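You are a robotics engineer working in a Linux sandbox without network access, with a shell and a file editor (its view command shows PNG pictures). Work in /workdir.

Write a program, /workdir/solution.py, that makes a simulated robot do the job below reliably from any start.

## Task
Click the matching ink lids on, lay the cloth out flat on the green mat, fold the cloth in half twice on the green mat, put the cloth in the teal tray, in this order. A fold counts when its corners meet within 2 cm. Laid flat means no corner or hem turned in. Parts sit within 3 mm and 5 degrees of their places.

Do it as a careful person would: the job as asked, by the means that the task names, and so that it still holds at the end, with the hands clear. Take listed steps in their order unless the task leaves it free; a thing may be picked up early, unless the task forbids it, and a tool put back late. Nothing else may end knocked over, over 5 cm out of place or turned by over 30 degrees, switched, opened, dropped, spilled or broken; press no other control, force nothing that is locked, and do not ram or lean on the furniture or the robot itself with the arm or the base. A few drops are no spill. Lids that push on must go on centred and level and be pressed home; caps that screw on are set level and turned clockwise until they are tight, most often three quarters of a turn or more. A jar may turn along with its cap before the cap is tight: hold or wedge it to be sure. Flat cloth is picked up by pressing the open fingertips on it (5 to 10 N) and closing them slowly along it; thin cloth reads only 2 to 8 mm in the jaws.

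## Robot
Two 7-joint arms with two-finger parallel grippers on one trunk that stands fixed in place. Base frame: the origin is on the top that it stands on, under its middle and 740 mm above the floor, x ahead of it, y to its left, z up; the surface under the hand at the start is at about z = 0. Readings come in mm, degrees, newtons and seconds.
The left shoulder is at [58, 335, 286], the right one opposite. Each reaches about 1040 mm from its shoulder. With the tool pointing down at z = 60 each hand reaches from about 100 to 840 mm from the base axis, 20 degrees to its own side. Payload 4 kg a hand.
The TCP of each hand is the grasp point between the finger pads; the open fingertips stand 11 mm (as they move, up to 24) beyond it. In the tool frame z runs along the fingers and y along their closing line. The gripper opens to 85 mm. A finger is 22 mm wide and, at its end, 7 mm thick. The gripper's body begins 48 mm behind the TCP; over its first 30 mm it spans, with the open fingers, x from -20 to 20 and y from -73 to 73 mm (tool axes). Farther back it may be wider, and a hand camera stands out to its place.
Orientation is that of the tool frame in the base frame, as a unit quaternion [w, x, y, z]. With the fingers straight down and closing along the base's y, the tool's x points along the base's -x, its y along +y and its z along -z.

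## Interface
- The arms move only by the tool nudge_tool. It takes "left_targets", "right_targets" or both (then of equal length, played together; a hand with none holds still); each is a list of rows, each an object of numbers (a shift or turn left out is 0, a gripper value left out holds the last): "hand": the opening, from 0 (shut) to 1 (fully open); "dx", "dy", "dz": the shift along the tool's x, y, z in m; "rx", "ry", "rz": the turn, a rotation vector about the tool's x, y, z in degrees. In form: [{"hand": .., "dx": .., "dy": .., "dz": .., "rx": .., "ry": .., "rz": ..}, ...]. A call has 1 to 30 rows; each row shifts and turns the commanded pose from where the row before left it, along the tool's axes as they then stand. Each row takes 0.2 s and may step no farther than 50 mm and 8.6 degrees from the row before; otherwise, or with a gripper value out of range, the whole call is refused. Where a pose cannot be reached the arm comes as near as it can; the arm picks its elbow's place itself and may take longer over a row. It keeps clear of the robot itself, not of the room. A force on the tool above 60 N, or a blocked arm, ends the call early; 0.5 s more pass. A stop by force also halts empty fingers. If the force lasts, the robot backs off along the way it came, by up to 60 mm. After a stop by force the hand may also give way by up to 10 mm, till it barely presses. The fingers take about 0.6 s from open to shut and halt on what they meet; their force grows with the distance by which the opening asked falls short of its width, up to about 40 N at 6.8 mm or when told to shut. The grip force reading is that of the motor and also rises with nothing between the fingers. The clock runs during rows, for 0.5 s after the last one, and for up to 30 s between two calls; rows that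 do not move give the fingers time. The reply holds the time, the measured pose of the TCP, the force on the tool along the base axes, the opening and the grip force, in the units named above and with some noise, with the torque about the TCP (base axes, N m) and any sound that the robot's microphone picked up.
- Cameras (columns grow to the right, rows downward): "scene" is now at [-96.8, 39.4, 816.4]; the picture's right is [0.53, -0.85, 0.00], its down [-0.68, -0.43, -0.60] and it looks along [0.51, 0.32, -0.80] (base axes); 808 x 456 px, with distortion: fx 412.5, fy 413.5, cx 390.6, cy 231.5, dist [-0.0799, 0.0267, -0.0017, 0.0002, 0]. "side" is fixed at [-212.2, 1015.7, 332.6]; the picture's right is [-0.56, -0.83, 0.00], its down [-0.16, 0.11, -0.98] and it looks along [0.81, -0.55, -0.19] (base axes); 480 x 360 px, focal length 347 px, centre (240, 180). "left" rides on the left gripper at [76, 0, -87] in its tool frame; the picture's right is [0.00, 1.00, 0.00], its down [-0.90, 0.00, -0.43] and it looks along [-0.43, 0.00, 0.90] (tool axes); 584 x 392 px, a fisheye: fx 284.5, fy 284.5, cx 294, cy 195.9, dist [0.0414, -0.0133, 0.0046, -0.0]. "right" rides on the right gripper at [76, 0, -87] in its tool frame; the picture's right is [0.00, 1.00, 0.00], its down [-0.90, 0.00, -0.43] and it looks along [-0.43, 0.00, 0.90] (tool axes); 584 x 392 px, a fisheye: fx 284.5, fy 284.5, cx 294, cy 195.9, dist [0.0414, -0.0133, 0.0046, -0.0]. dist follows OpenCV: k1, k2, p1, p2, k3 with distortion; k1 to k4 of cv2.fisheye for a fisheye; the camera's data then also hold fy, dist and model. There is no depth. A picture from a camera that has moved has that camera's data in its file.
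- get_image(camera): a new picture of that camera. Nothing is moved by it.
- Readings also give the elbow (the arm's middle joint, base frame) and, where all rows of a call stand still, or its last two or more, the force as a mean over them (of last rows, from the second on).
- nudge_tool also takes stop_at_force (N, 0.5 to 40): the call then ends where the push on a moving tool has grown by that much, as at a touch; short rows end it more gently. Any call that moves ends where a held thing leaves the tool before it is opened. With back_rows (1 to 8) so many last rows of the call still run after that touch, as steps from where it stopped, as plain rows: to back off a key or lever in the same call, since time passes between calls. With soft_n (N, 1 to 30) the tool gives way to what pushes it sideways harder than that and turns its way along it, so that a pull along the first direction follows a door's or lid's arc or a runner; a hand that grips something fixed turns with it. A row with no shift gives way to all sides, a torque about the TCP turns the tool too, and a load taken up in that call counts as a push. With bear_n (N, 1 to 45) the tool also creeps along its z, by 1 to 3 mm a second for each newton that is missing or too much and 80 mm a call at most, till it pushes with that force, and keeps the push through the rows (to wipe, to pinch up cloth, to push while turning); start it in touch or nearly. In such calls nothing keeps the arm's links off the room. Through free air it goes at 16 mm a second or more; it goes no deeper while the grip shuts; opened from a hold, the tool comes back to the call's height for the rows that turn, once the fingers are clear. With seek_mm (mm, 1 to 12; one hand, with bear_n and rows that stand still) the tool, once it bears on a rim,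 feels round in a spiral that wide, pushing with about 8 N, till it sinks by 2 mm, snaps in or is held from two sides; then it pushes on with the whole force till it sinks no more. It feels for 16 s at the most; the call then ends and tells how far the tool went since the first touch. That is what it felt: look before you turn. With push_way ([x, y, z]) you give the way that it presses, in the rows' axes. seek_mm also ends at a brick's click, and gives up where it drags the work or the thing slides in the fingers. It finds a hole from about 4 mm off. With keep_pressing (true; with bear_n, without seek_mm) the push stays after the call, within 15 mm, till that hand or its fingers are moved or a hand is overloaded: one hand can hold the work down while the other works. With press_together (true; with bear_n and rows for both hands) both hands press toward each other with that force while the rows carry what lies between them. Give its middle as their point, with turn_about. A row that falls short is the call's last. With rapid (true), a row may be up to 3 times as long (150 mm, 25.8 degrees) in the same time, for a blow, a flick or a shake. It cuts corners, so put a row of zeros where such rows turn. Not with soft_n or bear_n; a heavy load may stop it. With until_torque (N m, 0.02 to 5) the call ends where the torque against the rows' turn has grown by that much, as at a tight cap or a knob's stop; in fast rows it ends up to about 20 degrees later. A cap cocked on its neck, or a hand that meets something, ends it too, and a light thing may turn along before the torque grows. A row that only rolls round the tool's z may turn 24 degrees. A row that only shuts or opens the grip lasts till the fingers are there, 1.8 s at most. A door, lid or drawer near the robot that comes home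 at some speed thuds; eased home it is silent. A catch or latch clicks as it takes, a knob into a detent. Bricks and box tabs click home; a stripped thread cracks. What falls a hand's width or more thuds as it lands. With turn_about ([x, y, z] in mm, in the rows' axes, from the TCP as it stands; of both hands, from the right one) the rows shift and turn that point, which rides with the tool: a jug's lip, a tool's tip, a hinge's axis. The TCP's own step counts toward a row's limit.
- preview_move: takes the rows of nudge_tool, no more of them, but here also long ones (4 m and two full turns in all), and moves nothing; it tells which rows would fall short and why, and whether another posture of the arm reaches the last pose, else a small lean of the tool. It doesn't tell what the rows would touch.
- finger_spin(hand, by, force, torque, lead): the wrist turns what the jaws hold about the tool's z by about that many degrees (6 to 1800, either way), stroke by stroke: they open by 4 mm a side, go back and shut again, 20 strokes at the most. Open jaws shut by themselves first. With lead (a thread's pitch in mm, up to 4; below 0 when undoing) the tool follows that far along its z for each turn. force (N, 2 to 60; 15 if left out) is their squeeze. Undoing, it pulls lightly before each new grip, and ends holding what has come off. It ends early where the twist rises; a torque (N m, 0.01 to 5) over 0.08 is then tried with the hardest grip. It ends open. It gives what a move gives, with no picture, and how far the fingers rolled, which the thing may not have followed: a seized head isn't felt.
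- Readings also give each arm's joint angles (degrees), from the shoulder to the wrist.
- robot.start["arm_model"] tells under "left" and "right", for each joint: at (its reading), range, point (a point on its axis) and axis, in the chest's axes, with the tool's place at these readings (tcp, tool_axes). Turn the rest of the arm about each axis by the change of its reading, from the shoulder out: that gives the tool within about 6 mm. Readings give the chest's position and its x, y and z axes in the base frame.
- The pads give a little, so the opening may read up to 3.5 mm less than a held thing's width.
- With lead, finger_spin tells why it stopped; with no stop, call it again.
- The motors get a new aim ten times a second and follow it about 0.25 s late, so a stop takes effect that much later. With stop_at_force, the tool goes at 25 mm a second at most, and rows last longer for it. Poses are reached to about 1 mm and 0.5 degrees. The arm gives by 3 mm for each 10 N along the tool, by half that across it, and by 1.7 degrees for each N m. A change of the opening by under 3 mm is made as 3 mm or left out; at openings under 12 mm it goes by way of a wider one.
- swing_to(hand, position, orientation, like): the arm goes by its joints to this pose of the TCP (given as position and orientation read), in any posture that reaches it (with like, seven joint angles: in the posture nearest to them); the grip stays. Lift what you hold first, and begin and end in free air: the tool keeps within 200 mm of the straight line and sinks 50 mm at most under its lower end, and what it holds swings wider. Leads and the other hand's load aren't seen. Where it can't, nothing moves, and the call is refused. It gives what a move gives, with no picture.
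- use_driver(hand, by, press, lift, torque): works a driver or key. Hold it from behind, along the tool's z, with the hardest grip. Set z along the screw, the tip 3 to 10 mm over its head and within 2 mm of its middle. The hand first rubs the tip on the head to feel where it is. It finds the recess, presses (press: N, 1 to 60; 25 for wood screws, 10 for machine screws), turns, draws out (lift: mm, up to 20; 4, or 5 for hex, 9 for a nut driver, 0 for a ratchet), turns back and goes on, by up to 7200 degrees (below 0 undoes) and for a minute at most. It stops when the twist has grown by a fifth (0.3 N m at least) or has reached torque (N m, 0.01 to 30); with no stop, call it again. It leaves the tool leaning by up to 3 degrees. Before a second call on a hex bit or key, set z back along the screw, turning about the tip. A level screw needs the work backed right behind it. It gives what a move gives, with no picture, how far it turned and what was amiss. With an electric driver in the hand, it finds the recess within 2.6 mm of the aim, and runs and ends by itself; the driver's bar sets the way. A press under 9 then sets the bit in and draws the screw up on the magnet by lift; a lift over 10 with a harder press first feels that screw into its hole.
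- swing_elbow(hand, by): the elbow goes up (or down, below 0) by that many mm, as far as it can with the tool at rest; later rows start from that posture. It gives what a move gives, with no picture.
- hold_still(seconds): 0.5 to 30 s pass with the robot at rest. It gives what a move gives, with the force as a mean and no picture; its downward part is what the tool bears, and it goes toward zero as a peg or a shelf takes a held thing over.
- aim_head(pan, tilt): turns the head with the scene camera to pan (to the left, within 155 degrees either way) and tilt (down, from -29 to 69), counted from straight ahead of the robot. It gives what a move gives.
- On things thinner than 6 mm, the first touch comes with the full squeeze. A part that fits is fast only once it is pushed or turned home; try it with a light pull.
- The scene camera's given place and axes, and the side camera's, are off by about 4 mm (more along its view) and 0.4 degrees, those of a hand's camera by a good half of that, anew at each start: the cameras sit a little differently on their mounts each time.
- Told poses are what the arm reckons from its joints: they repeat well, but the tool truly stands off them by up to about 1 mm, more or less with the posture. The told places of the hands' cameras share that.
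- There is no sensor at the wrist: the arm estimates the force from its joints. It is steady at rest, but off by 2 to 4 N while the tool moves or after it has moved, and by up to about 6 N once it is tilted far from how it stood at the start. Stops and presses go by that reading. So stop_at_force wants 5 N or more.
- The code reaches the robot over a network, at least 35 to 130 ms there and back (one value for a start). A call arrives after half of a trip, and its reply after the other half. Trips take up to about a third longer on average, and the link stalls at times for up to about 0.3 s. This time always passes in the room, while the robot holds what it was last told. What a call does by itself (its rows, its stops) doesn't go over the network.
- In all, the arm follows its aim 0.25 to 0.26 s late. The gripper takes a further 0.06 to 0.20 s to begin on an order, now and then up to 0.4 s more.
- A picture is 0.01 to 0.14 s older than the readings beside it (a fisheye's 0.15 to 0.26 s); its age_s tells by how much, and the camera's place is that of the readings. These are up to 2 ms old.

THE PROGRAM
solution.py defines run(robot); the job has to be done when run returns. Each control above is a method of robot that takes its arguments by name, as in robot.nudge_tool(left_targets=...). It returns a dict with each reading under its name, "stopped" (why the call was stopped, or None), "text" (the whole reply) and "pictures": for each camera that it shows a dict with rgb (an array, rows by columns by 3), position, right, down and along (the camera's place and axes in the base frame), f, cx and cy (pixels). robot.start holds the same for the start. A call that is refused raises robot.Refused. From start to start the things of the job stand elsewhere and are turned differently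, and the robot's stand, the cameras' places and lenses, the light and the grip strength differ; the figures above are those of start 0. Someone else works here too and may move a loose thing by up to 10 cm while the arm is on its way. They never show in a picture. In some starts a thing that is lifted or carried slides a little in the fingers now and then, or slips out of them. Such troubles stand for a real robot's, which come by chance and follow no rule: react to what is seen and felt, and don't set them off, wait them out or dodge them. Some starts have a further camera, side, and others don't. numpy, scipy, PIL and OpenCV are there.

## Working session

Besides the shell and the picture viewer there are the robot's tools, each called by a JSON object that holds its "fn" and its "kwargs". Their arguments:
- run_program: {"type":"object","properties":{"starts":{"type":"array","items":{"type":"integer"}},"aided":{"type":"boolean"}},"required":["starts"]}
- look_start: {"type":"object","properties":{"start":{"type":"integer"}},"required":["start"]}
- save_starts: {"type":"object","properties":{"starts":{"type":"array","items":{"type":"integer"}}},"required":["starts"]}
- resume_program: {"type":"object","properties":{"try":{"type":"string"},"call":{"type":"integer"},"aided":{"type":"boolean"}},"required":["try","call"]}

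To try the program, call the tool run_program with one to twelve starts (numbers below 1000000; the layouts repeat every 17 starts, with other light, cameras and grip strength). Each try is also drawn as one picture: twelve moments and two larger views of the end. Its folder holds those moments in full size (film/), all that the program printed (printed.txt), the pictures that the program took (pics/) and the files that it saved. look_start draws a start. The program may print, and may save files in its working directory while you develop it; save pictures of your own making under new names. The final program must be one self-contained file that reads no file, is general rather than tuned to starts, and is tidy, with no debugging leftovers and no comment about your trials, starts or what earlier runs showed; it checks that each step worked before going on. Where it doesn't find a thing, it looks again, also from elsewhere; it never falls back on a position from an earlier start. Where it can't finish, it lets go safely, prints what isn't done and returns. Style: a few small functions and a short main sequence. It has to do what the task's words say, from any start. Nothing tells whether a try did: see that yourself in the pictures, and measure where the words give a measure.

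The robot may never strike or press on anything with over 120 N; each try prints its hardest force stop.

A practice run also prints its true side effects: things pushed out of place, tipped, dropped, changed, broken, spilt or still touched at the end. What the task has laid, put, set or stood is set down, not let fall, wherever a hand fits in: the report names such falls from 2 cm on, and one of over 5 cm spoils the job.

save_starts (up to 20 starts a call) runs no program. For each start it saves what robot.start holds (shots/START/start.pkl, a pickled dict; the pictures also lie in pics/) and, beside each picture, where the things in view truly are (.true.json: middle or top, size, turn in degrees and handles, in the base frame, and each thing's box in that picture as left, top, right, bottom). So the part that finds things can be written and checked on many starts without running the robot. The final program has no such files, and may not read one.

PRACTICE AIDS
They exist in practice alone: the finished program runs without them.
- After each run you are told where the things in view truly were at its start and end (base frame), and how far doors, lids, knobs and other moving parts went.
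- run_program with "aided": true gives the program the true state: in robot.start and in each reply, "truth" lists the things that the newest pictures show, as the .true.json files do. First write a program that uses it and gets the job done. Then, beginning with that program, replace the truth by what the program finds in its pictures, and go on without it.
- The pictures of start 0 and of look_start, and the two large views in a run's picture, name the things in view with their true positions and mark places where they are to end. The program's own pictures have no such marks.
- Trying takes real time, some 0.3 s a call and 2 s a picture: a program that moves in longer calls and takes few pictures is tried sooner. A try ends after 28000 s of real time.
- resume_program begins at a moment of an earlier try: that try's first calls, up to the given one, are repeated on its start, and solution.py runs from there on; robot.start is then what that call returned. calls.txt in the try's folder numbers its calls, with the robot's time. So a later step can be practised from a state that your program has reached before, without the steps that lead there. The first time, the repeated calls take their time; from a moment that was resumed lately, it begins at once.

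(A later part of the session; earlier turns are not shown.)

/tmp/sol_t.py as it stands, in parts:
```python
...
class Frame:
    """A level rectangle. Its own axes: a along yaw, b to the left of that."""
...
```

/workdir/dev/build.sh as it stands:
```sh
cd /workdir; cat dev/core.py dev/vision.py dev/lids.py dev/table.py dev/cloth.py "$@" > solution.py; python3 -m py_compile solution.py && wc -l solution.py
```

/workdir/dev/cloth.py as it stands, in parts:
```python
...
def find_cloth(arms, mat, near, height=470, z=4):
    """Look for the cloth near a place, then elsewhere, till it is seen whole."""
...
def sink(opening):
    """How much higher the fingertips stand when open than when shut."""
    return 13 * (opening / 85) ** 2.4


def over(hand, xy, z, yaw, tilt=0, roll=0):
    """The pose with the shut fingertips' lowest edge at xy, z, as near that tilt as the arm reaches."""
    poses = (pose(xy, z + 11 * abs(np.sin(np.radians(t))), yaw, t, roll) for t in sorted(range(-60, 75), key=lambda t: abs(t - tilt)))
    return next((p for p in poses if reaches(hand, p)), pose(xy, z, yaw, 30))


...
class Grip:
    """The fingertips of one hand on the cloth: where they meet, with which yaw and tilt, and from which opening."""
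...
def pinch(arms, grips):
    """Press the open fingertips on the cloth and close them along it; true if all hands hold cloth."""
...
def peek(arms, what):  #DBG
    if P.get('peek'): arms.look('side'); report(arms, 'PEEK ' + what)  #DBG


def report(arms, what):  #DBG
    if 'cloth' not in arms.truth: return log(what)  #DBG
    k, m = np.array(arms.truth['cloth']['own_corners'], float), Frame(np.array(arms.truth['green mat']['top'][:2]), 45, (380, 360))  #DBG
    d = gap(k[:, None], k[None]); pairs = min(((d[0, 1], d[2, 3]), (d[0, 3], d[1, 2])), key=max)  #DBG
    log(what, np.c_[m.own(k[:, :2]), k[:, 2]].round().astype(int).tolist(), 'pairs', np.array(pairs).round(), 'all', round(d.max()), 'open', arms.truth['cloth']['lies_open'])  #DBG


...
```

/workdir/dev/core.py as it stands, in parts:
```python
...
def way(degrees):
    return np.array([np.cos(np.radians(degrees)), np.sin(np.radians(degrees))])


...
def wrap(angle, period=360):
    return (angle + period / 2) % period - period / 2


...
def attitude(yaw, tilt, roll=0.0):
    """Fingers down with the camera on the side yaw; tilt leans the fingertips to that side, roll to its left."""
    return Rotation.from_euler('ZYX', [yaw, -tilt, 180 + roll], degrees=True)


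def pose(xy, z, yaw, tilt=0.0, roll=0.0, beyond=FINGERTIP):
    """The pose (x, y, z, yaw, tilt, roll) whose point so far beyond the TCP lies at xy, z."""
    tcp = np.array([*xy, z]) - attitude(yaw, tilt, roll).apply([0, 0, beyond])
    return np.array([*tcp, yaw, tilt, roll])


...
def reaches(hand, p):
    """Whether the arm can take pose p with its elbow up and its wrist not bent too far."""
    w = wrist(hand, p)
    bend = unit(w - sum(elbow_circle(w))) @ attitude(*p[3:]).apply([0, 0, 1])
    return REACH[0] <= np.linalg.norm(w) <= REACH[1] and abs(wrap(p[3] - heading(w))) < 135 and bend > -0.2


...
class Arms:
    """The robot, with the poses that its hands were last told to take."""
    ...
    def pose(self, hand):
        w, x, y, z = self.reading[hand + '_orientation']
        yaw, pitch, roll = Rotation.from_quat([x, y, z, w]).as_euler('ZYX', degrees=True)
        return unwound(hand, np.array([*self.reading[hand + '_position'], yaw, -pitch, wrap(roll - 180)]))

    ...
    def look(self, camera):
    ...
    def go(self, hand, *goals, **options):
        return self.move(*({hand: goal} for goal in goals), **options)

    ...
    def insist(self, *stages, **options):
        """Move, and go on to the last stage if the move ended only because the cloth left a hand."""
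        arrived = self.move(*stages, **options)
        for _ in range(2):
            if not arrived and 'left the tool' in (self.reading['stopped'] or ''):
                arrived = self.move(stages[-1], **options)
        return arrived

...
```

```bash
cd /workdir; python3 dev/seq.py 300 072
```

```text
STAGE [[-10,126,6],[-26,-148,9],[-18,-144,7],[-11,131,4]] pairs [5.0,9.0] all 279 open 0.5
NOTE free 0 inner 8.52 outer 8.48 b [(-111.7),(-159.0)] roll 0.04 of 0.00 F [0.2,0.2,-0.5] T [-0.04,0.08,-0.05] 41.3
NOTE press 0 inner 5.62 outer 5.39 b [(-112.5),(-160.6)] roll 0.27 of 0.00 F [-4.6,1.2,12.4] T [-0.02,0.14,0.0] 42.1
NOTE free 2 inner 9.54 outer 7.89 b [(-111.6),(-158.9)] roll 2.00 of 2.00 F [1.5,1.7,0.5] T [-0.2,0.2,-0.05] 41.3
NOTE press 2 inner 5.55 outer 3.70 b [(-112.0),(-160.0)] roll 2.21 of 2.00 F [-3.5,-0.4,13.5] T [0.16,0.27,-0.05] 42.1
NOTE free 3.5 inner 10.61 outer 7.67 b [(-112.0),(-159.2)] roll 3.56 of 3.50 F [-0.3,0.9,0.7] T [-0.15,-0.12,-0.06] 41.3
NOTE press 3.5 inner 5.48 outer 2.80 b [(-113.0),(-161.0)] roll 3.19 of 3.50 F [-3.4,1.3,12.0] T [-0.37,0.1,-0.13] 42.1
NOTE hard 3.5 inner 5.40 outer 2.62 b [(-112.9),(-162.1)] roll 3.23 of 3.50 F [-6.5,-1.9,22.9] T [-0.09,0.29,-0.06] 43.3
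NOTE free 5 inner 12.35 outer 8.40 b [(-112.6),(-159.7)] roll 4.79 of 5.00 F [-1.1,-0.5,2.0] T [0.1,-0.16,-0.17] 41.3
NOTE press 5 inner 6.32 outer 2.54 b [(-114.7),(-163.1)] roll 4.47 of 5.00 F [-1.9,-1.7,11.2] T [-0.11,-0.06,-0.1] 42.5
NOTE free 8 inner 12.74 outer 6.31 b [(-112.1),(-159.0)] roll 7.81 of 8.00 F [-0.6,1.3,0.0] T [-0.18,-0.11,-0.11] 41.3
NOTE press 8 inner 7.60 outer 1.50 b [(-117.0),(-165.1)] roll 7.23 of 8.00 F [1.8,-2.0,9.3] T [-0.42,-0.01,-0.13] 42.5
NOTE start inner 5.79 outer 3.29 b [(-112.8),(-160.9)] roll 2.98 of 3.25 F [-4.4,-0.4,11.3] T [-0.12,0.05,-0.08] 42.1
NOTE (0.9,0.8,0.7) inner 5.62 outer 3.47 b [(-117.8),(-152.9)] roll 3.51 of 4.37 F [3.8,-3.2,9.3] T [0.0,0.07,0.03] 29.2
PEEK [[-10,126,6],[-26,-148,5],[-18,-144,3],[-11,131,4]] pairs [5.0,10.0] all 279 open 0.5
NOTE (0.6,0.5) inner 5.65 outer 3.45 b [(-118.3),(-143.3)] roll 5.02 of 5.67 F [3.8,-2.4,12.2] T [-0.15,0.21,-0.08] 19.1
PEEK [[-10,126,6],[-33,-134,13],[-18,-139,3],[-11,131,4]] pairs [5.0,19.0] all 270 open 0.5
NOTE (0.4,0.3) inner 5.61 outer 4.30 b [(-120.1),(-135.5)] roll 4.89 of 6.00 F [4.4,-3.1,11.2] T [0.02,-0.04,-0.09] 9.4
PEEK [[-8,124,6],[-26,-125,19],[-18,-134,3],[-11,131,4]] pairs [7.0,20.0] all 265 open 0.5
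NOTE (0.2,0.1,0) inner 5.05 outer 4.34 b [(-117.1),(-125.1)] roll 5.06 of 6.00 F [5.3,-2.7,12.5] T [-0.01,0.09,-0.03] 2.0
PEEK [[-8,124,6],[-27,-122,19],[-18,-125,3],[-11,131,4]] pairs [7.0,19.0] all 256 open 0.5
PEEK lifted [[-8,124,6],[-28,-115,52],[-17,-133,7],[-11,131,4]] pairs [7.0,50.0] all 264 open 0.5
NOTE free 0 inner 8.77 outer 8.75 b [(94.7),(141.7)] roll -0.02 of 0.00 F [1.3,1.0,1.9] T [-0.1,0.19,-0.07] 41.0
NOTE press 0 inner 4.45 outer 3.77 b [(88.9),(137.0)] roll -0.81 of 0.00 F [-0.3,-3.1,12.5] T [-0.41,-0.18,-0.12] 42.1
NOTE free 2 inner 10.32 outer 8.63 b [(94.0),(141.0)] roll -2.06 of -2.00 F [-0.4,0.7,1.1] T [-0.04,-0.02,-0.09] 41.0
NOTE press 2 inner 5.30 outer 3.35 b [(91.9),(140.0)] roll -2.32 of -2.00 F [-3.3,-2.7,17.2] T [-0.1,0.08,-0.11] 42.1
NOTE free 3.5 inner 9.69 outer 7.09 b [(93.8),(140.7)] roll -3.17 of -3.50 F [-0.5,0.8,1.4] T [-0.12,0.0,-0.13] 41.0
NOTE press 3.5 inner 6.00 outer 3.38 b [(93.6),(141.2)] roll -3.15 of -3.50 F [-3.9,-2.2,17.1] T [0.01,0.3,-0.01] 41.7
NOTE hard 3.5 inner 5.87 outer 3.12 b [(93.5),(141.9)] roll -3.25 of -3.50 F [-10.6,-5.6,30.6] T [0.2,0.28,-0.01] 42.5
NOTE free 5 inner 11.04 outer 7.22 b [(93.8),(140.7)] roll -4.66 of -5.00 F [0.8,0.3,0.7] T [-0.11,0.06,-0.14] 41.0
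NOTE press 5 inner 6.44 outer 2.89 b [(94.9),(142.9)] roll -4.23 of -5.00 F [-5.9,-1.3,18.2] T [0.02,0.53,-0.08] 42.1
NOTE free 8 inner 12.61 outer 5.95 b [(94.4),(140.9)] roll -8.16 of -8.00 F [1.1,0.2,0.1] T [0.14,0.04,-0.21] 41.0
NOTE press 8 inner 7.95 outer 1.73 b [(97.7),(145.8)] roll -7.37 of -8.00 F [-8.5,-0.2,17.5] T [0.29,0.48,-0.11] 42.5
NOTE start inner 5.63 outer 3.03 b [(93.6),(140.8)] roll -3.15 of -3.25 F [-5.4,-1.2,15.8] T [-0.12,0.15,0.03] 41.3
NOTE (0.9,0.8,0.7) inner 5.71 outer 3.36 b [(97.2),(130.8)] roll -4.00 of -4.37 F [-6.2,1.5,16.4] T [0.02,0.2,-0.2] 27.7
PEEK [[-6,126,6],[-24,-133,8],[-16,-132,6],[-11,128,3]] pairs [6.0,9.0] all 261 open 0.5
NOTE (0.6,0.5) inner 5.44 outer 3.15 b [(98.9),(124.7)] roll -5.07 of -5.67 F [-6.8,3.7,15.8] T [-0.09,0.13,-0.14] 19.9
PEEK [[-5,121,10],[-23,-134,9],[-16,-132,6],[-9,122,3]] pairs [8.0,8.0] all 257 open 0.5
NOTE (0.4,0.3) inner 5.70 outer 3.95 b [(98.4),(115.7)] roll -5.78 of -6.00 F [-5.4,2.8,15.9] T [-0.02,0.22,-0.14] 11.3
PEEK [[-7,115,15],[-22,-135,9],[-16,-132,6],[-8,115,2]] pairs [13.0,8.0] all 250 open 0.5
NOTE (0.2,0.1,0) inner 5.06 outer 4.20 b [(97.9),(106.2)] roll -5.90 of -6.00 F [-5.7,4.9,16.4] T [0.03,0.23,-0.13] 2.3
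PEEK [[-7,103,17],[-22,-135,9],[-16,-132,6],[-9,108,3]] pairs [15.0,8.0] all 244 open 0.5
PEEK lifted [[-11,98,51],[-22,-135,9],[-16,-132,6],[-8,118,7]] pairs [48.0,8.0] all 254 open 0.5
```

View /tmp/a.png

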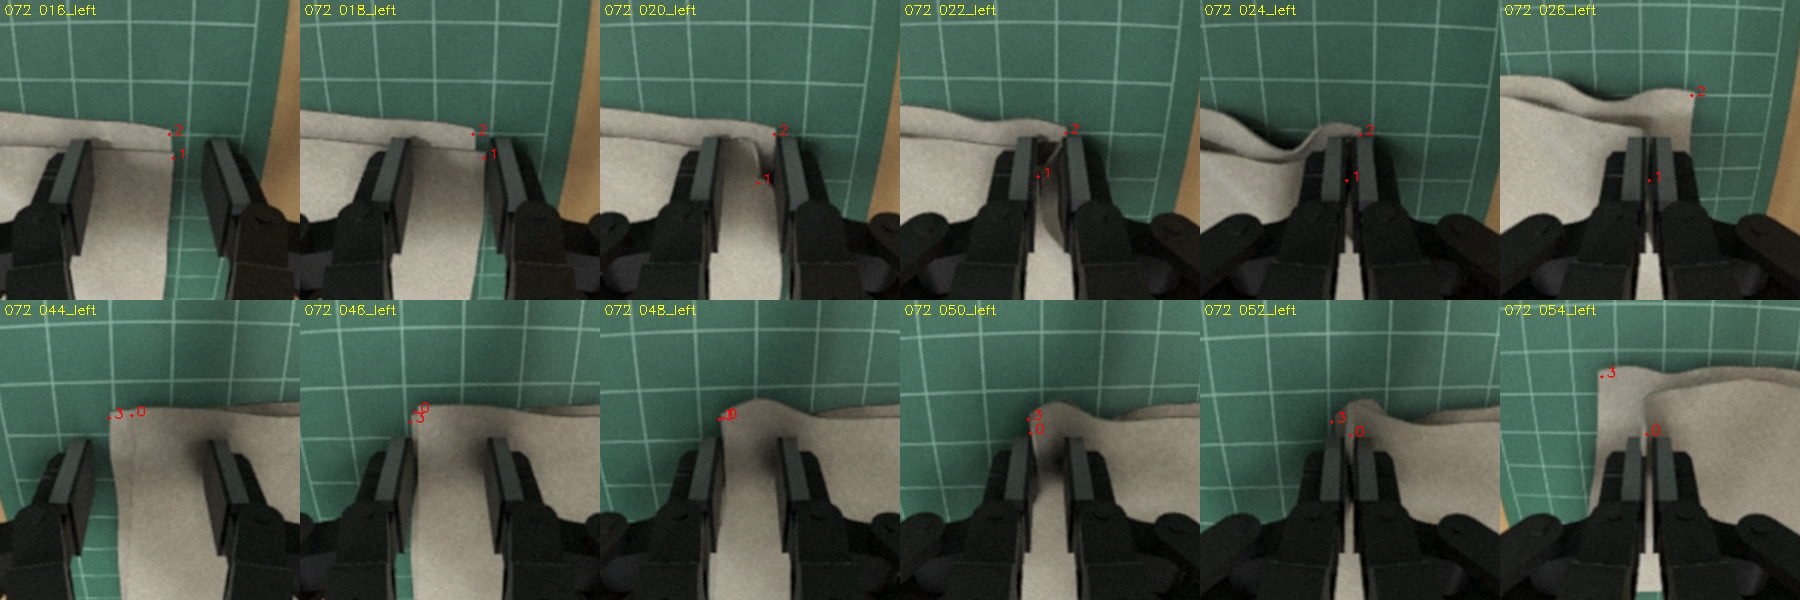

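```bash
cd /workdir; python3 dev/story.py 057 | cut -c1-260; python3 dev/seq.py 300 061
```

```text
start0 inset1=22 bite1=32 brush1=13 aside=12 bite2=38 brush2=13 lay=122
    8:27 P-a g5.5/4.8 22:70 P+b g3.0/5.9 36:95 42:101 
    FLAT [[109,-153,3],[-161,-150,3],[-162,165,5],[107,156,12]] pairs [270,269] all 417 open 1 g3.0/2.2 53:50 
    STRIP [[96,180,8],[-165,148,14],[-168,156,6],[102,156,3]] pairs [25,12] all 270 open 0.5 g3.7 65:27 
    PACKET [[-170,131,5],[-165,151,11],[-168,156,4],[-177,162,10]] pairs [22,13] all 32 open 0.3 g5.2 
    TRAY [[244,139,5],[257,144,11],[317,176,5],[248,156,5]] pairs [17,69] all 82 open 0.3
start1 inset1=22 bite1=32 brush1=13 aside=0 bite2=33 brush2=13 lay=135
    8:33 P-a SLIP g35.6/36.8 15:35 P-a g8.5/6.9 29:60 P-b g5.5/5.3 43:85 49:99 59:100 65:100 75:97 81:101 P+b g4.8/7.1 95:89 101:94 111:99 121:100 P-b g6.0/2.8 135:91 141:100 
    FLAT [[104,-163,4],[-164,-161,3],[-170,153,3],[105,153,3]] pairs [268,275] all 418 open 1 g2.1/2.3 152:51 
    STRIP [[100,139,14],[-150,120,14],[-172,148,3],[104,151,3]] pairs [17,37] all 276 open 0.5 g8.5 164:27 
    PACKET [[-139,134,6],[-150,117,14],[-172,146,3],[-139,151,16]] pairs [22,35] all 38 open 0.3 g4.4 
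    TRAY [[272,77,21],[256,75,28],[247,78,5],[263,105,12]] pairs [30,25] all 34 open 0.2
start2 inset1=22 bite1=28 brush1=11 aside=12 bite2=33 brush2=15 lay=135
    8:21 P-a g8.5/6.1 SLIP 34:45 P-b g6.8/2.4 49:61 P+b g4.1/7.1 SLIP 64:64 70:65 80:61 82:61 P-b g6.1/2.0 97:76 KNOCK@100 104:79 110:86 120:78 126:86 136:83 142:88 P+b g8.8/2.7 157:86 164:91 174:89 FAILED the cloth does not lie flat
start3 inset1=48 bite1=32 brush1=13 aside=22 bite2=33 brush2=13 lay=122
    8:31 P-a g12.1/2.4 SLIP 23:53 P+b g2.4/2.4 38:80 44:93 54:101 60:99 66:100 72:99 78:100 P-b g5.3/10.9 92:88 98:100 104:99 110:101 
    FLAT [[105,-164,3],[-162,-161,17],[-165,153,3],[108,151,3]] pairs [267,274] all 416 open 1 g2.7/2.4 121:50 
    STRIP [[103,152,4],[-163,134,11],[-166,148,3],[107,146,3]] pairs [8,16] all 274 open 0.5 g2.7 133:36 135:38 
    PACKET [[-89,126,6],[-165,136,12],[-166,148,3],[91,115,5]] pairs [180,15] all 259 open 0.4 g4.4 
    TRAY [[216,108,5],[218,134,54],[201,139,40],[223,62,6]] pairs [47,23] all 87 open 0.2
start4 inset1=22 bite1=32 brush1=11 aside=0 bite2=33 brush2=15 lay=135
    8:25 P-a g6.0/1.9 22:66 P+b g4.1/3.6 36:89 42:98 48:101 54:102 
    FLAT [[105,-158,3],[-165,-162,3],[-168,150,3],[108,155,3]] pairs [270,277] all 418 open 1 g3.1/2.9 65:51 
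    STRIP [[103,136,21],[-170,137,26],[-172,144,3],[103,153,3]] pairs [24,24] all 275 open 0.5 g1.9 77:36 79:37 
    PACKET [[-142,131,8],[-162,142,22],[-172,145,3],[57,167,18]] pairs [202,22] all 230 open 0.4 g4.1 
    TRAY [[209,96,22],[199,87,47],[196,86,39],[221,146,5]] pairs [54,9] all 75 open 0.2
start5 inset1=48 bite1=28 brush1=11 aside=0 bite2=33 brush2=13 lay=122
    8:32 P-a g5.9/5.3 SLIP 23:65 P-b g7.3/7.6 SLIP 39:68 45:85 55:98 65:101 71:100 77:101 83:100 
    FLAT [[122,-151,3],[-147,-164,3],[-167,151,3],[109,150,4]] pairs [270,276] all 418 open 1 g2.0/2.0 94:49 
    STRIP [[97,177,16],[-148,141,23],[-167,144,3],[108,159,3]] pairs [25,27] all 275 open 0.5 g1.7 106:33 
    PACKET [[-166,152,8],[-165,146,9],[-167,144,3],[8,174,4]] pairs [176,6] all 178 open 0.3 g7.6 
    TRAY [[201,79,40],[197,86,35],[258,22,5],[335,42,5]] pairs [10,80] all 148 open 0.3
start6 inset1=22 bite1=28 brush1=13 aside=22 bite2=38 brush2=13 lay=122
    8:31 P-a g3.3/2.2 SLIP 23:79 P+b SLIP g24.1/21.5 32:7 34:80 36:80 38:80 P+a g6.7/4.4 SLIP SLIP 53:30 P-b g8.5/5.2 SLIP 69:41 P-b g4.1/5.2 83:41 FAILED the cloth does not lie flat
start7 inset1=22 bite1=28 brush1=11 aside=22 bite2=38 brush2=13 lay=122
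    8:21 P-a g9.2/7.6 SLIP 23:41 P-a g6.0/8.0 37:47 P+b g3.2/4.0 51:82 61:93 63:94 69:97 75:95 81:95 83:96 89:101 
    FLAT [[103,-165,3],[-169,-155,10],[-168,148,3],[107,152,3]] pairs [273,274] all 414 open 1 KNOCK@92 g2.4/2.4 100:51 
    STRIP [[104,148,3],[-161,140,7],[-163,145,3],[112,137,3]] pairs [13,7] all 275 open 0.5 g6.4 112:26 
    PACKET [[-180,144,18],[-165,144,8],[-162,145,3],[-142,120,41]] pairs [18,50] all 51 open 0.3 g4.0 
    TRAY [[237,83,16],[247,81,8],[246,86,5],[252,83,28]] pairs [20,7] all 24 open 0.3
start8 inset1=48 bite1=28 brush1=13 aside=12 bite2=38 brush2=15 lay=122
    8:32 P-a g9.4/4.3 SLIP 23:68 P+b g2.7/7.4 37:94 43:103 
    FLAT [[109,-154,3],[-159,-153,7],[-165,159,3],[109,163,3]] pairs [268,274] all 416 open 1 g2.0/2.0 54:50 
    STRIP [[91,152,28],[-165,157,11],[-164,153,3],[110,156,3]] pairs [31,9] all 275 open 0.5 g1.6 66:33 
    PACKET [[-153,161,3],[-167,157,6],[-164,153,3],[-2,179,7]] pairs [152,6] all 166 open 0.3 g3.5 
    TRAY [[208,83,18],[199,91,24],[233,25,5],[247,10,5]] pairs [13,21] all 96 open 0.2
start9 inset1=36 bite1=28 brush1=11 aside=22 bite2=38 brush2=13 lay=135
    8:21 P-a g8.1/7.2 33:35 P-a g5.1/4.5 SLIP 48:44 P+b g4.8/4.5 62:80 68:90 78:88 P-b g6.3/6.9 92:74 98:87 104:91 114:91 P+b g3.3/4.8 128:81 134:89 144:87 150:88 160:88 FAILED the cloth does not lie flat
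start10 inset1=48 bite1=28 brush1=13 aside=0 bite2=33 brush2=13 lay=135
    8:21 P-a g13.6/2.7 33:42 P+b g4.1/6.8 47:86 57:95 59:98 65:97 75:100 77:101 83:101 
    FLAT [[103,-161,3],[-172,-153,12],[-165,156,13],[104,149,3]] pairs [275,269] all 415 open 1 g5.3/2.4 94:52 
    STRIP [[98,146,18],[-159,163,6],[-168,147,8],[103,146,3]] pairs [16,19] all 271 open 0.5 g4.8 106:35 108:35 
    PACKET [[-133,150,9],[-159,163,8],[-168,147,8],[78,113,21]] pairs [214,19] all 249 open 0.3 g4.4 
    TRAY [[207,80,25],[190,98,31],[187,94,33],[225,105,5]] pairs [36,5] all 48 open 0.2
start11 inset1=22 bite1=32 brush1=11 aside=12 bite2=33 brush2=13 lay=135
    8:26 P-a g6.5/8.5 SLIP SLIP 23:32 25:32 P-b g5.2/6.5 39:30 P+b g6.8/6.8 53:42 P-b g0.0/6.8 60:42 62:42 P+b g3.2/22.3 69:42 FAILED the cloth does not lie flat
STAGE [[109,-154,3],[-159,-153,7],[-165,159,3],[109,163,3]] pairs [268.0,274.0] all 416 open 1.0
   resync right [1.9, -0.4, 9.5, -0.1, 0.6, -0.4]
   resync left [-0.4, -0.8, 10.7, 0.3, 0.1, -0.2]
NOTE [[-0.3,-4.8,9.4],[-3.6,-0.1,14.8]]
GRIP [(9.0,(34.0)),(6.2,(1.0))]
   resync right [0.8, -0.7, -9.5, 0.1, -0.6, 0.4]
   resync left [-0.2, 0.3, -11.6, -0.3, -0.6, 0.3]
PEEK hang [[11,122,12],[-4,-149,39],[-8,-139,10],[5,134,17]] pairs [14.0,31.0] all 284 open 0.1
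PEEK down [[-10,127,6],[-26,-148,10],[-18,-144,6],[-11,132,4]] pairs [5.0,9.0] all 281 open 0.5
STAGE STRIP [[-10,126,6],[-26,-148,9],[-18,-144,7],[-11,131,4]] pairs [5.0,9.0] all 279 open 0.5
   resync right [0.3, 1.3, 8.6, -0.2, 0.6, 0.1]
NOTE [[-1.9,-3.4,7.3],[-2.4,-0.1,13.5]]
   resync left [7.2, -2.8, 10.7, -0.4, 1.1, -0.8]
GRIP [(2.0,(31.0)),(5.9,(0.0))]
   resync right [0.2, 0.9, -7.7, 0.2, -0.6, 0.1]
   resync left [-2.2, 3.8, -10.5, 0.5, -0.7, 0.8]
PEEK hang [[13,-66,23],[-26,-93,248],[-18,-92,245],[6,-70,8]] pairs [17.0,8.0] all 243 open 0.1
PEEK lower [[11,-83,3],[-25,85,92],[-18,86,88],[5,-93,3]] pairs [11.0,9.0] all 201 open 0.3
NOTE shift [22.2,53.0]
PEEK end [[11,-83,3],[-4,-49,17],[4,-48,13],[1,-98,3]] pairs [17.0,9.0] all 51 open 0.2
PEEK open [[13,-89,3],[-4,-71,17],[5,-57,7],[8,-107,3]] pairs [18.0,19.0] all 50 open 0.2
STAGE PACKET [[13,-90,3],[-1,-81,15],[9,-64,9],[9,-108,3]] pairs [19.0,21.0] all 44 open 0.3
```

View /tmp/a.png

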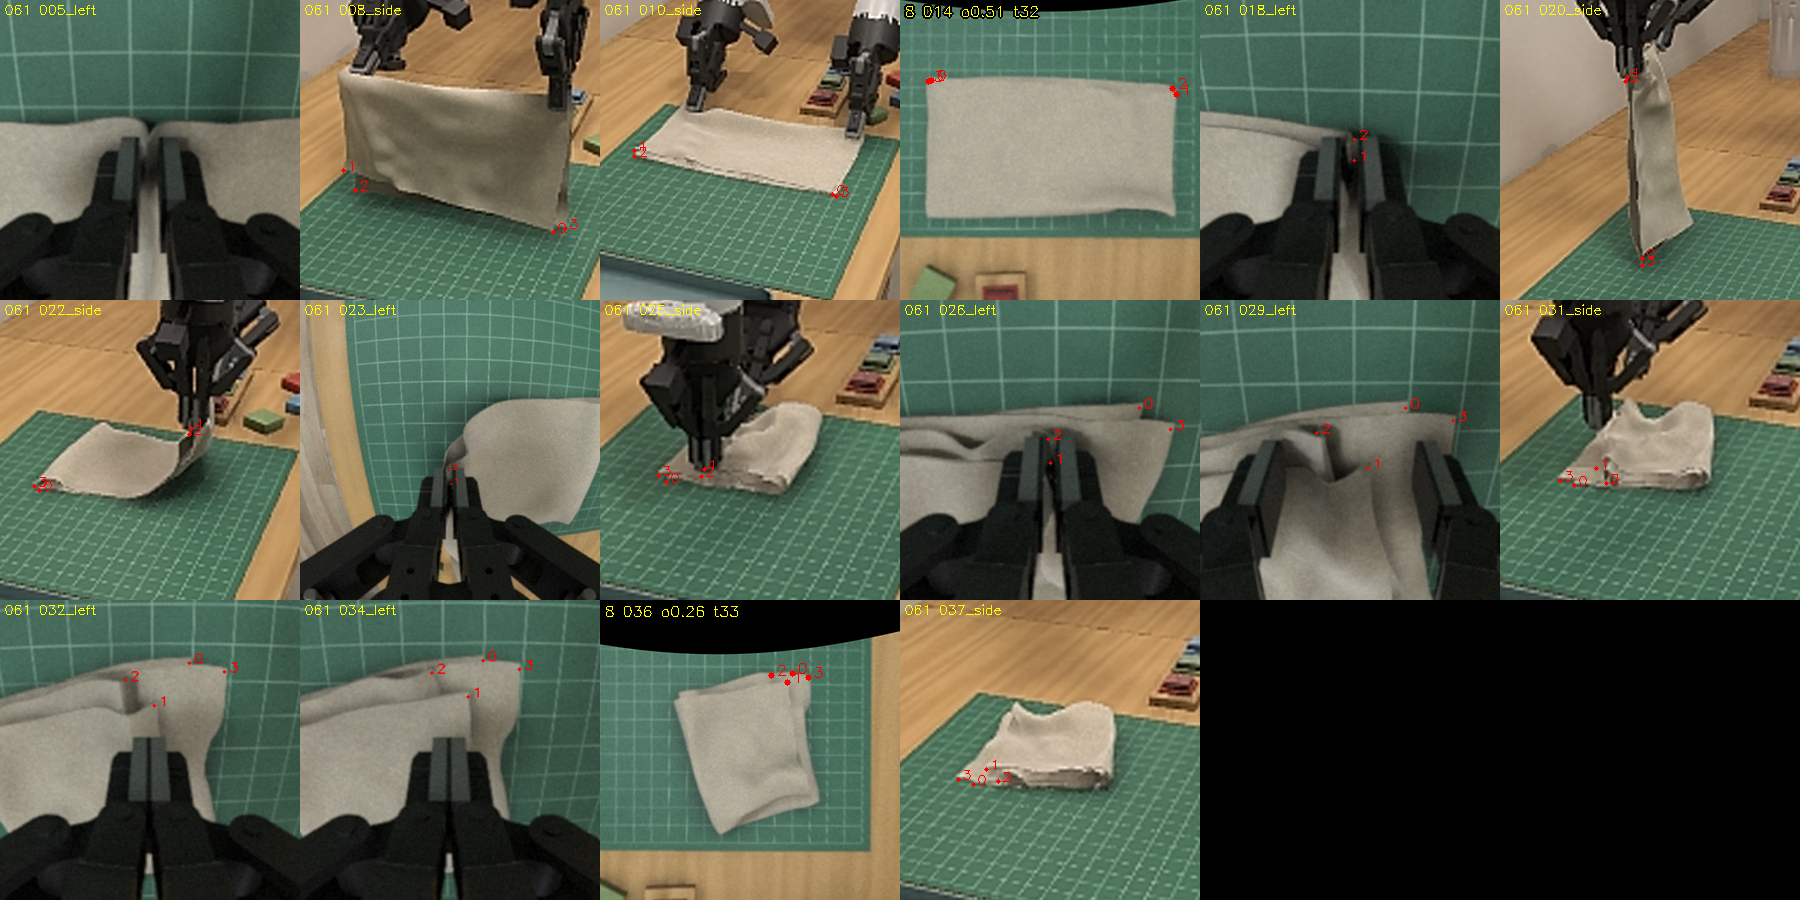

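```bash
cd /workdir; python3 dev/seq.py 300 070
```

```text
STAGE [[-10,126,6],[-26,-148,9],[-18,-144,7],[-11,131,4]] pairs [5.0,9.0] all 279 open 0.5
NOTE [[-1.9,-4.8,9.5]]
GRIP [(2.7,(33.0))]
PEEK tent [[-30,121,5],[-44,-141,9],[-34,-139,9],[-32,125,3]] pairs [5.0,10.0] all 267 open 0.4
PEEK tent [[-42,115,5],[-52,-137,4],[-40,-134,5],[-44,119,3]] pairs [5.0,13.0] all 256 open 0.4
GRIP 2.7 10.1 -18.0
GRIP again 3.5
NOTE span 128.6
PEEK low [[-18,76,5],[-35,-103,8],[-28,-101,11],[-28,90,3]] pairs [17.0,8.0] all 193 open 0.3
PEEK up [[-15,29,28],[-43,-32,6],[-40,-35,9],[-24,-13,3]] pairs [49.0,6.0] all 72 open 0.1
PEEK hang [[-14,212,30],[-40,151,6],[-40,155,8],[-28,195,4]] pairs [34.0,4.0] all 70 open 0.1
PEEK touch [[-8,164,4],[-37,160,3],[-28,173,3],[-24,187,1]] pairs [28.0,15.0] all 30 open 0.2
PEEK down [[-4,115,7],[-34,130,3],[-25,137,4],[-18,137,6]] pairs [27.0,11.0] all 34 open 0.3
STAGE PACKET [[-5,114,6],[-34,130,3],[-25,137,4],[-18,137,6]] pairs [27.0,11.0] all 33 open 0.3
```

View /tmp/a.png

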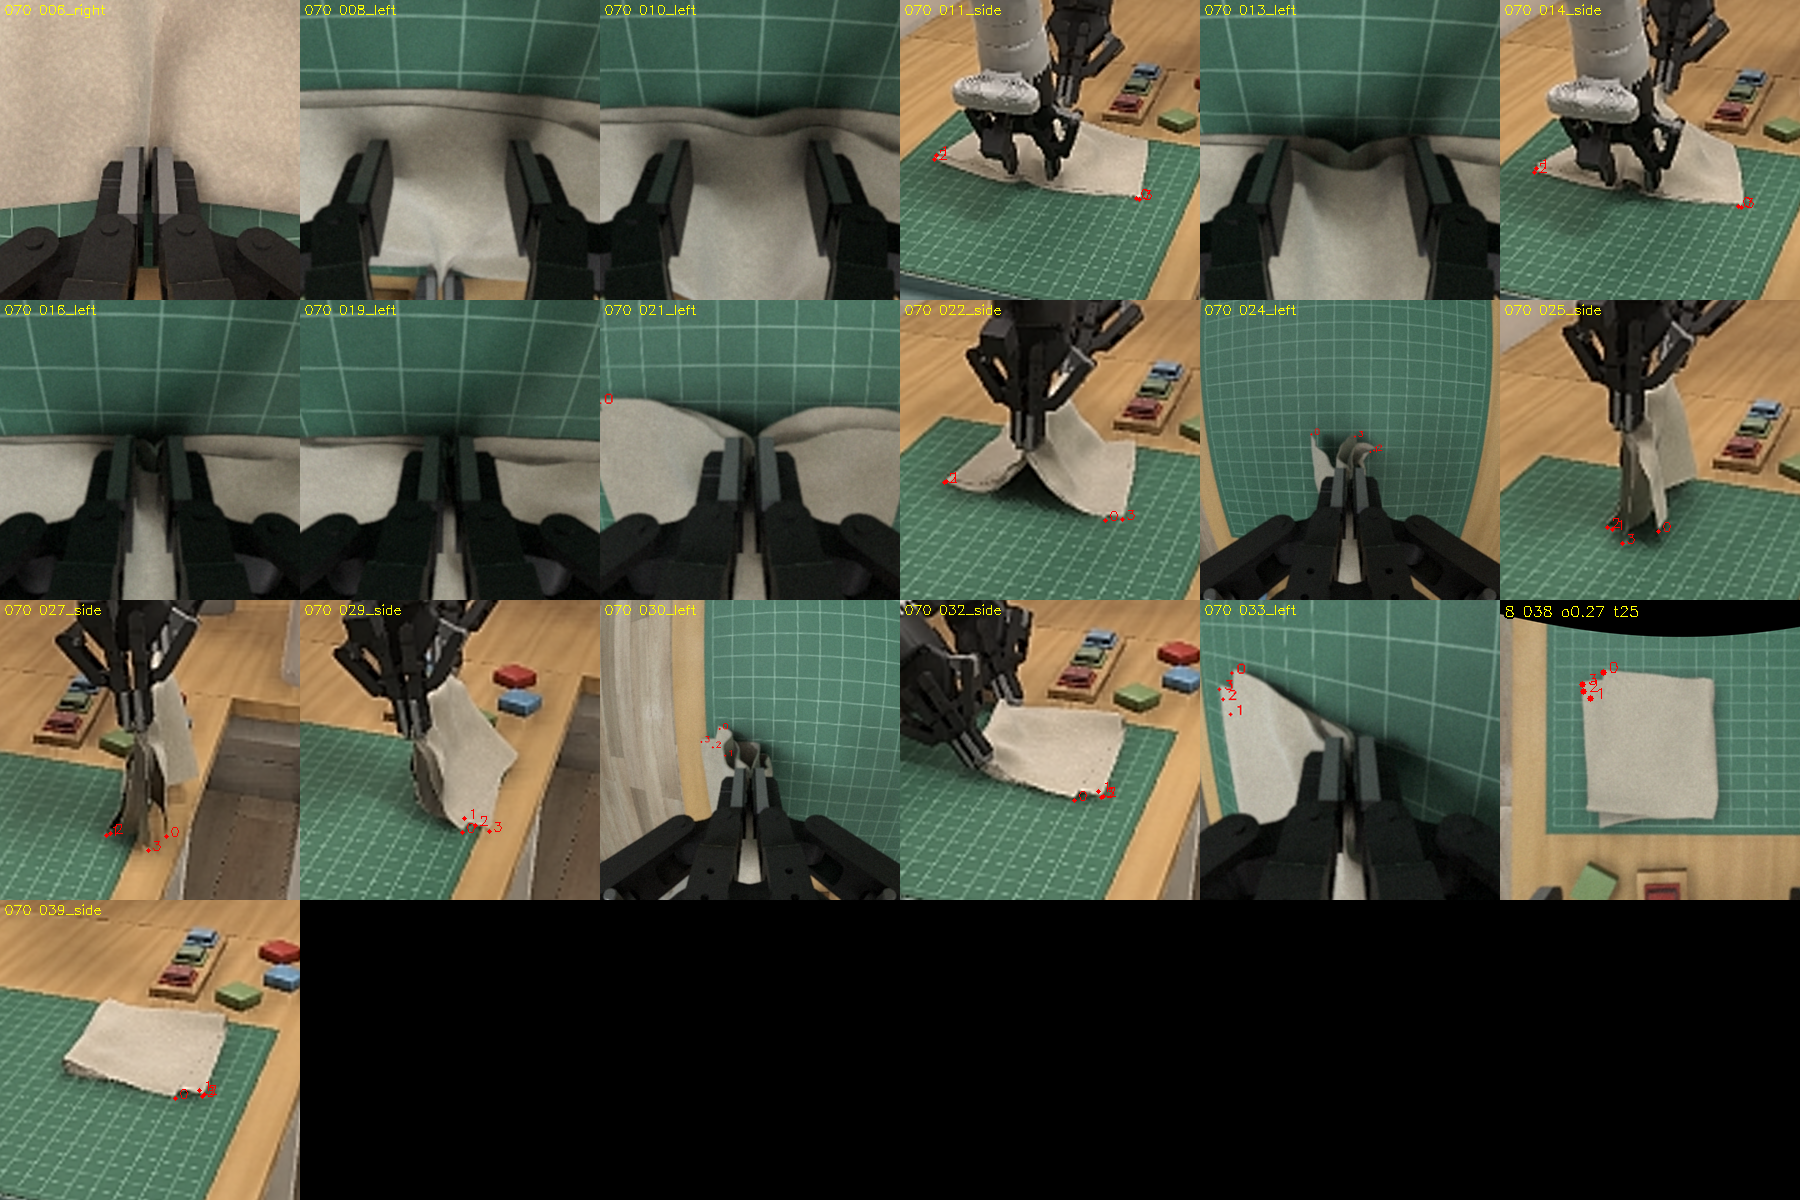

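```bash
cd /workdir; cat > dev/z2.py <<'EOF'


P = dict(peek=True)
def held(xy, z, bar, splay, lean, opening=0):
    """Fingertips at xy, their lowest corner at z; the tool tilted along the bar, then leant about it."""
    turn = Rotation.from_rotvec(np.r_[way(bar), 0] * -lean, degrees=True) * attitude(bar, splay)
    low = np.abs(turn.as_matrix()[2, :2]) @ (11, opening / 2 + 6)
    turned, pitch, roll = turn.as_euler('ZYX', degrees=True)
    return pose(xy, z + low - sink(opening), turned, -pitch, wrap(roll - 180)), opening

def run(robot):
    arms = Arms(robot); arms.look('scene')
    mat = Frame(np.array(arms.truth['green mat']['top'][:2]), 45, (380, 360))
    report(arms, 'STAGE')
    r = Grip(R, mat.at(-152, -8), 45, 31, 54, 4)
    arms.go(L, (over(L, mat.at(20, -8), 130, 45, -15), 85))
    pinch(arms, [r]); arms.look(R)
    def at(z, tilt, b=-8, lean=0, opening=0, a=-152):
        options = (held(mat.at(a, b), z, 45, t, lean, opening) for t in range(int(tilt), 80))
        return {R: next(o for o in options if reaches(R, o[0]))}
    for z, tilt in ((25, 45), (50, 58), (80, 62), (110, 62), (150, 62)):
        arms.insist(at(z, tilt), step=12); peek(arms, f'tent {z} {tilt}'); arms.look(L); arms.look(R)
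    arms.insist(at(150, 55, 110), step=20); peek(arms, 'hang')
    arms.insist(at(120, 52, 105), at(90, 50, 65, -10), step=12); peek(arms, 'touch')
    arms.insist(at(50, 50, 15, -30), at(20, 50, -20, -50), at(6, 50, -35, -60), step=12); peek(arms, 'down')
    arms.insist(at(6, 50, -35, -60, 20))
    arms.insist(at(40, 50, -65, -60, 20, -190), at(120, 50, -65, -30, 20, -190), step=15)
    packet = find_cloth(arms, mat, mat.at(-100, 30), 330, 8)
    report(arms, 'STAGE PACKET'); arms.look('side')
EOF
bash dev/build.sh dev/z2.py
```

```text
1087 solution.py
```

{"fn": "resume_program", "kwargs": {"try": "061_start8", "call": 57, "aided": true}}

```text
start 8: the program ran to its end; ended at 188 s after 38 calls; force stops 0; side effects: none; picture: runs/073_start8/film.png
truly, at the start (base frame, mm): ink pad block middle [417.0, 302.0, 13.0], turned -133.0 degrees; red ink pad lid middle [298.0, 323.0, 8.0], turned 101.0 degrees; green ink pad lid middle [417.0, 412.0, 8.0], turned 107.0 degrees; blue ink pad lid middle [339.0, 392.0, 8.0], turned -154.0 degrees; cloth middle [592.0, 162.0, 18.0], its own corners [[632.0, 98.0, 1.0], [537.0, 74.0, 1.0], [471.0, 209.0, 1.0], [685.0, 295.0, 20.0]], 32% lying open; green mat top [677.0, 500.0, 2.0], turned -135.0 degrees; cloth tray top [893.0, 745.0, 4.0], turned -135.0 degrees
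truly, at the end (base frame, mm): ink pad block middle [417.0, 302.0, 13.0], turned -133.0 degrees; red ink pad lid middle [298.0, 323.0, 8.0], turned 101.0 degrees; green ink pad lid middle [417.0, 412.0, 8.0], turned 107.0 degrees; blue ink pad lid middle [339.0, 392.0, 8.0], turned -154.0 degrees; cloth middle [565.0, 439.0, 24.0], its own corners [[531.0, 527.0, 3.0], [521.0, 469.0, 4.0], [506.0, 473.0, 3.0], [513.0, 505.0, 3.0]], 20% lying open; green mat top [677.0, 500.0, 2.0], turned -135.0 degrees; cloth tray top [893.0, 745.0, 4.0], turned -135.0 degrees
```

```bash
cd /workdir; python3 dev/seq.py 300 073
```

```text
STAGE [[-10,126,6],[-26,-148,9],[-18,-144,7],[-11,131,4]] pairs [5.0,9.0] all 279 open 0.5
NOTE [[0.4,-4.4,8.8]]
GRIP [(2.7,(31.0))]
PEEK tent 25 45 [[-25,120,6],[-36,-141,9],[-27,-139,8],[-25,124,4]] pairs [5.0,9.0] all 265 open 0.5
PEEK tent 50 58 [[-35,104,6],[-42,-126,9],[-33,-122,7],[-35,108,4]] pairs [5.0,10.0] all 234 open 0.4
PEEK tent 80 62 [[-49,83,5],[-58,-102,10],[-49,-98,7],[-49,86,3]] pairs [4.0,10.0] all 188 open 0.3
PEEK tent 110 62 [[-65,59,4],[-78,-68,6],[-70,-64,7],[-66,62,3]] pairs [3.0,9.0] all 131 open 0.2
PEEK tent 150 62 [[-100,18,6],[-126,-30,9],[-121,-26,3],[-107,18,3]] pairs [8.0,9.0] all 54 open 0.1
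PEEK hang [[-105,127,3],[-132,100,6],[-132,101,3],[-120,115,3]] pairs [19.0,3.0] all 38 open 0.1
PEEK touch [[-105,127,3],[-130,100,3],[-139,101,3],[-120,116,3]] pairs [19.0,9.0] all 43 open 0.2
PEEK down [[-86,121,3],[-132,88,4],[-140,102,3],[-112,120,3]] pairs [27.0,16.0] all 58 open 0.2
[34] t=1 ['the right upper arm leant on something, up to 69 N', 'hardest press of base, trunk or arm so far: 62 N', 'stops so far: 1', 'stopped in row 2 (right hand): the arm was 
   resync right [1.1, 44.8, -111.2, -14.1, -19.4, 26.5]
STAGE PACKET [[-84,122,3],[-132,88,4],[-140,102,3],[-112,120,3]] pairs [28.0,16.0] all 60 open 0.2
```

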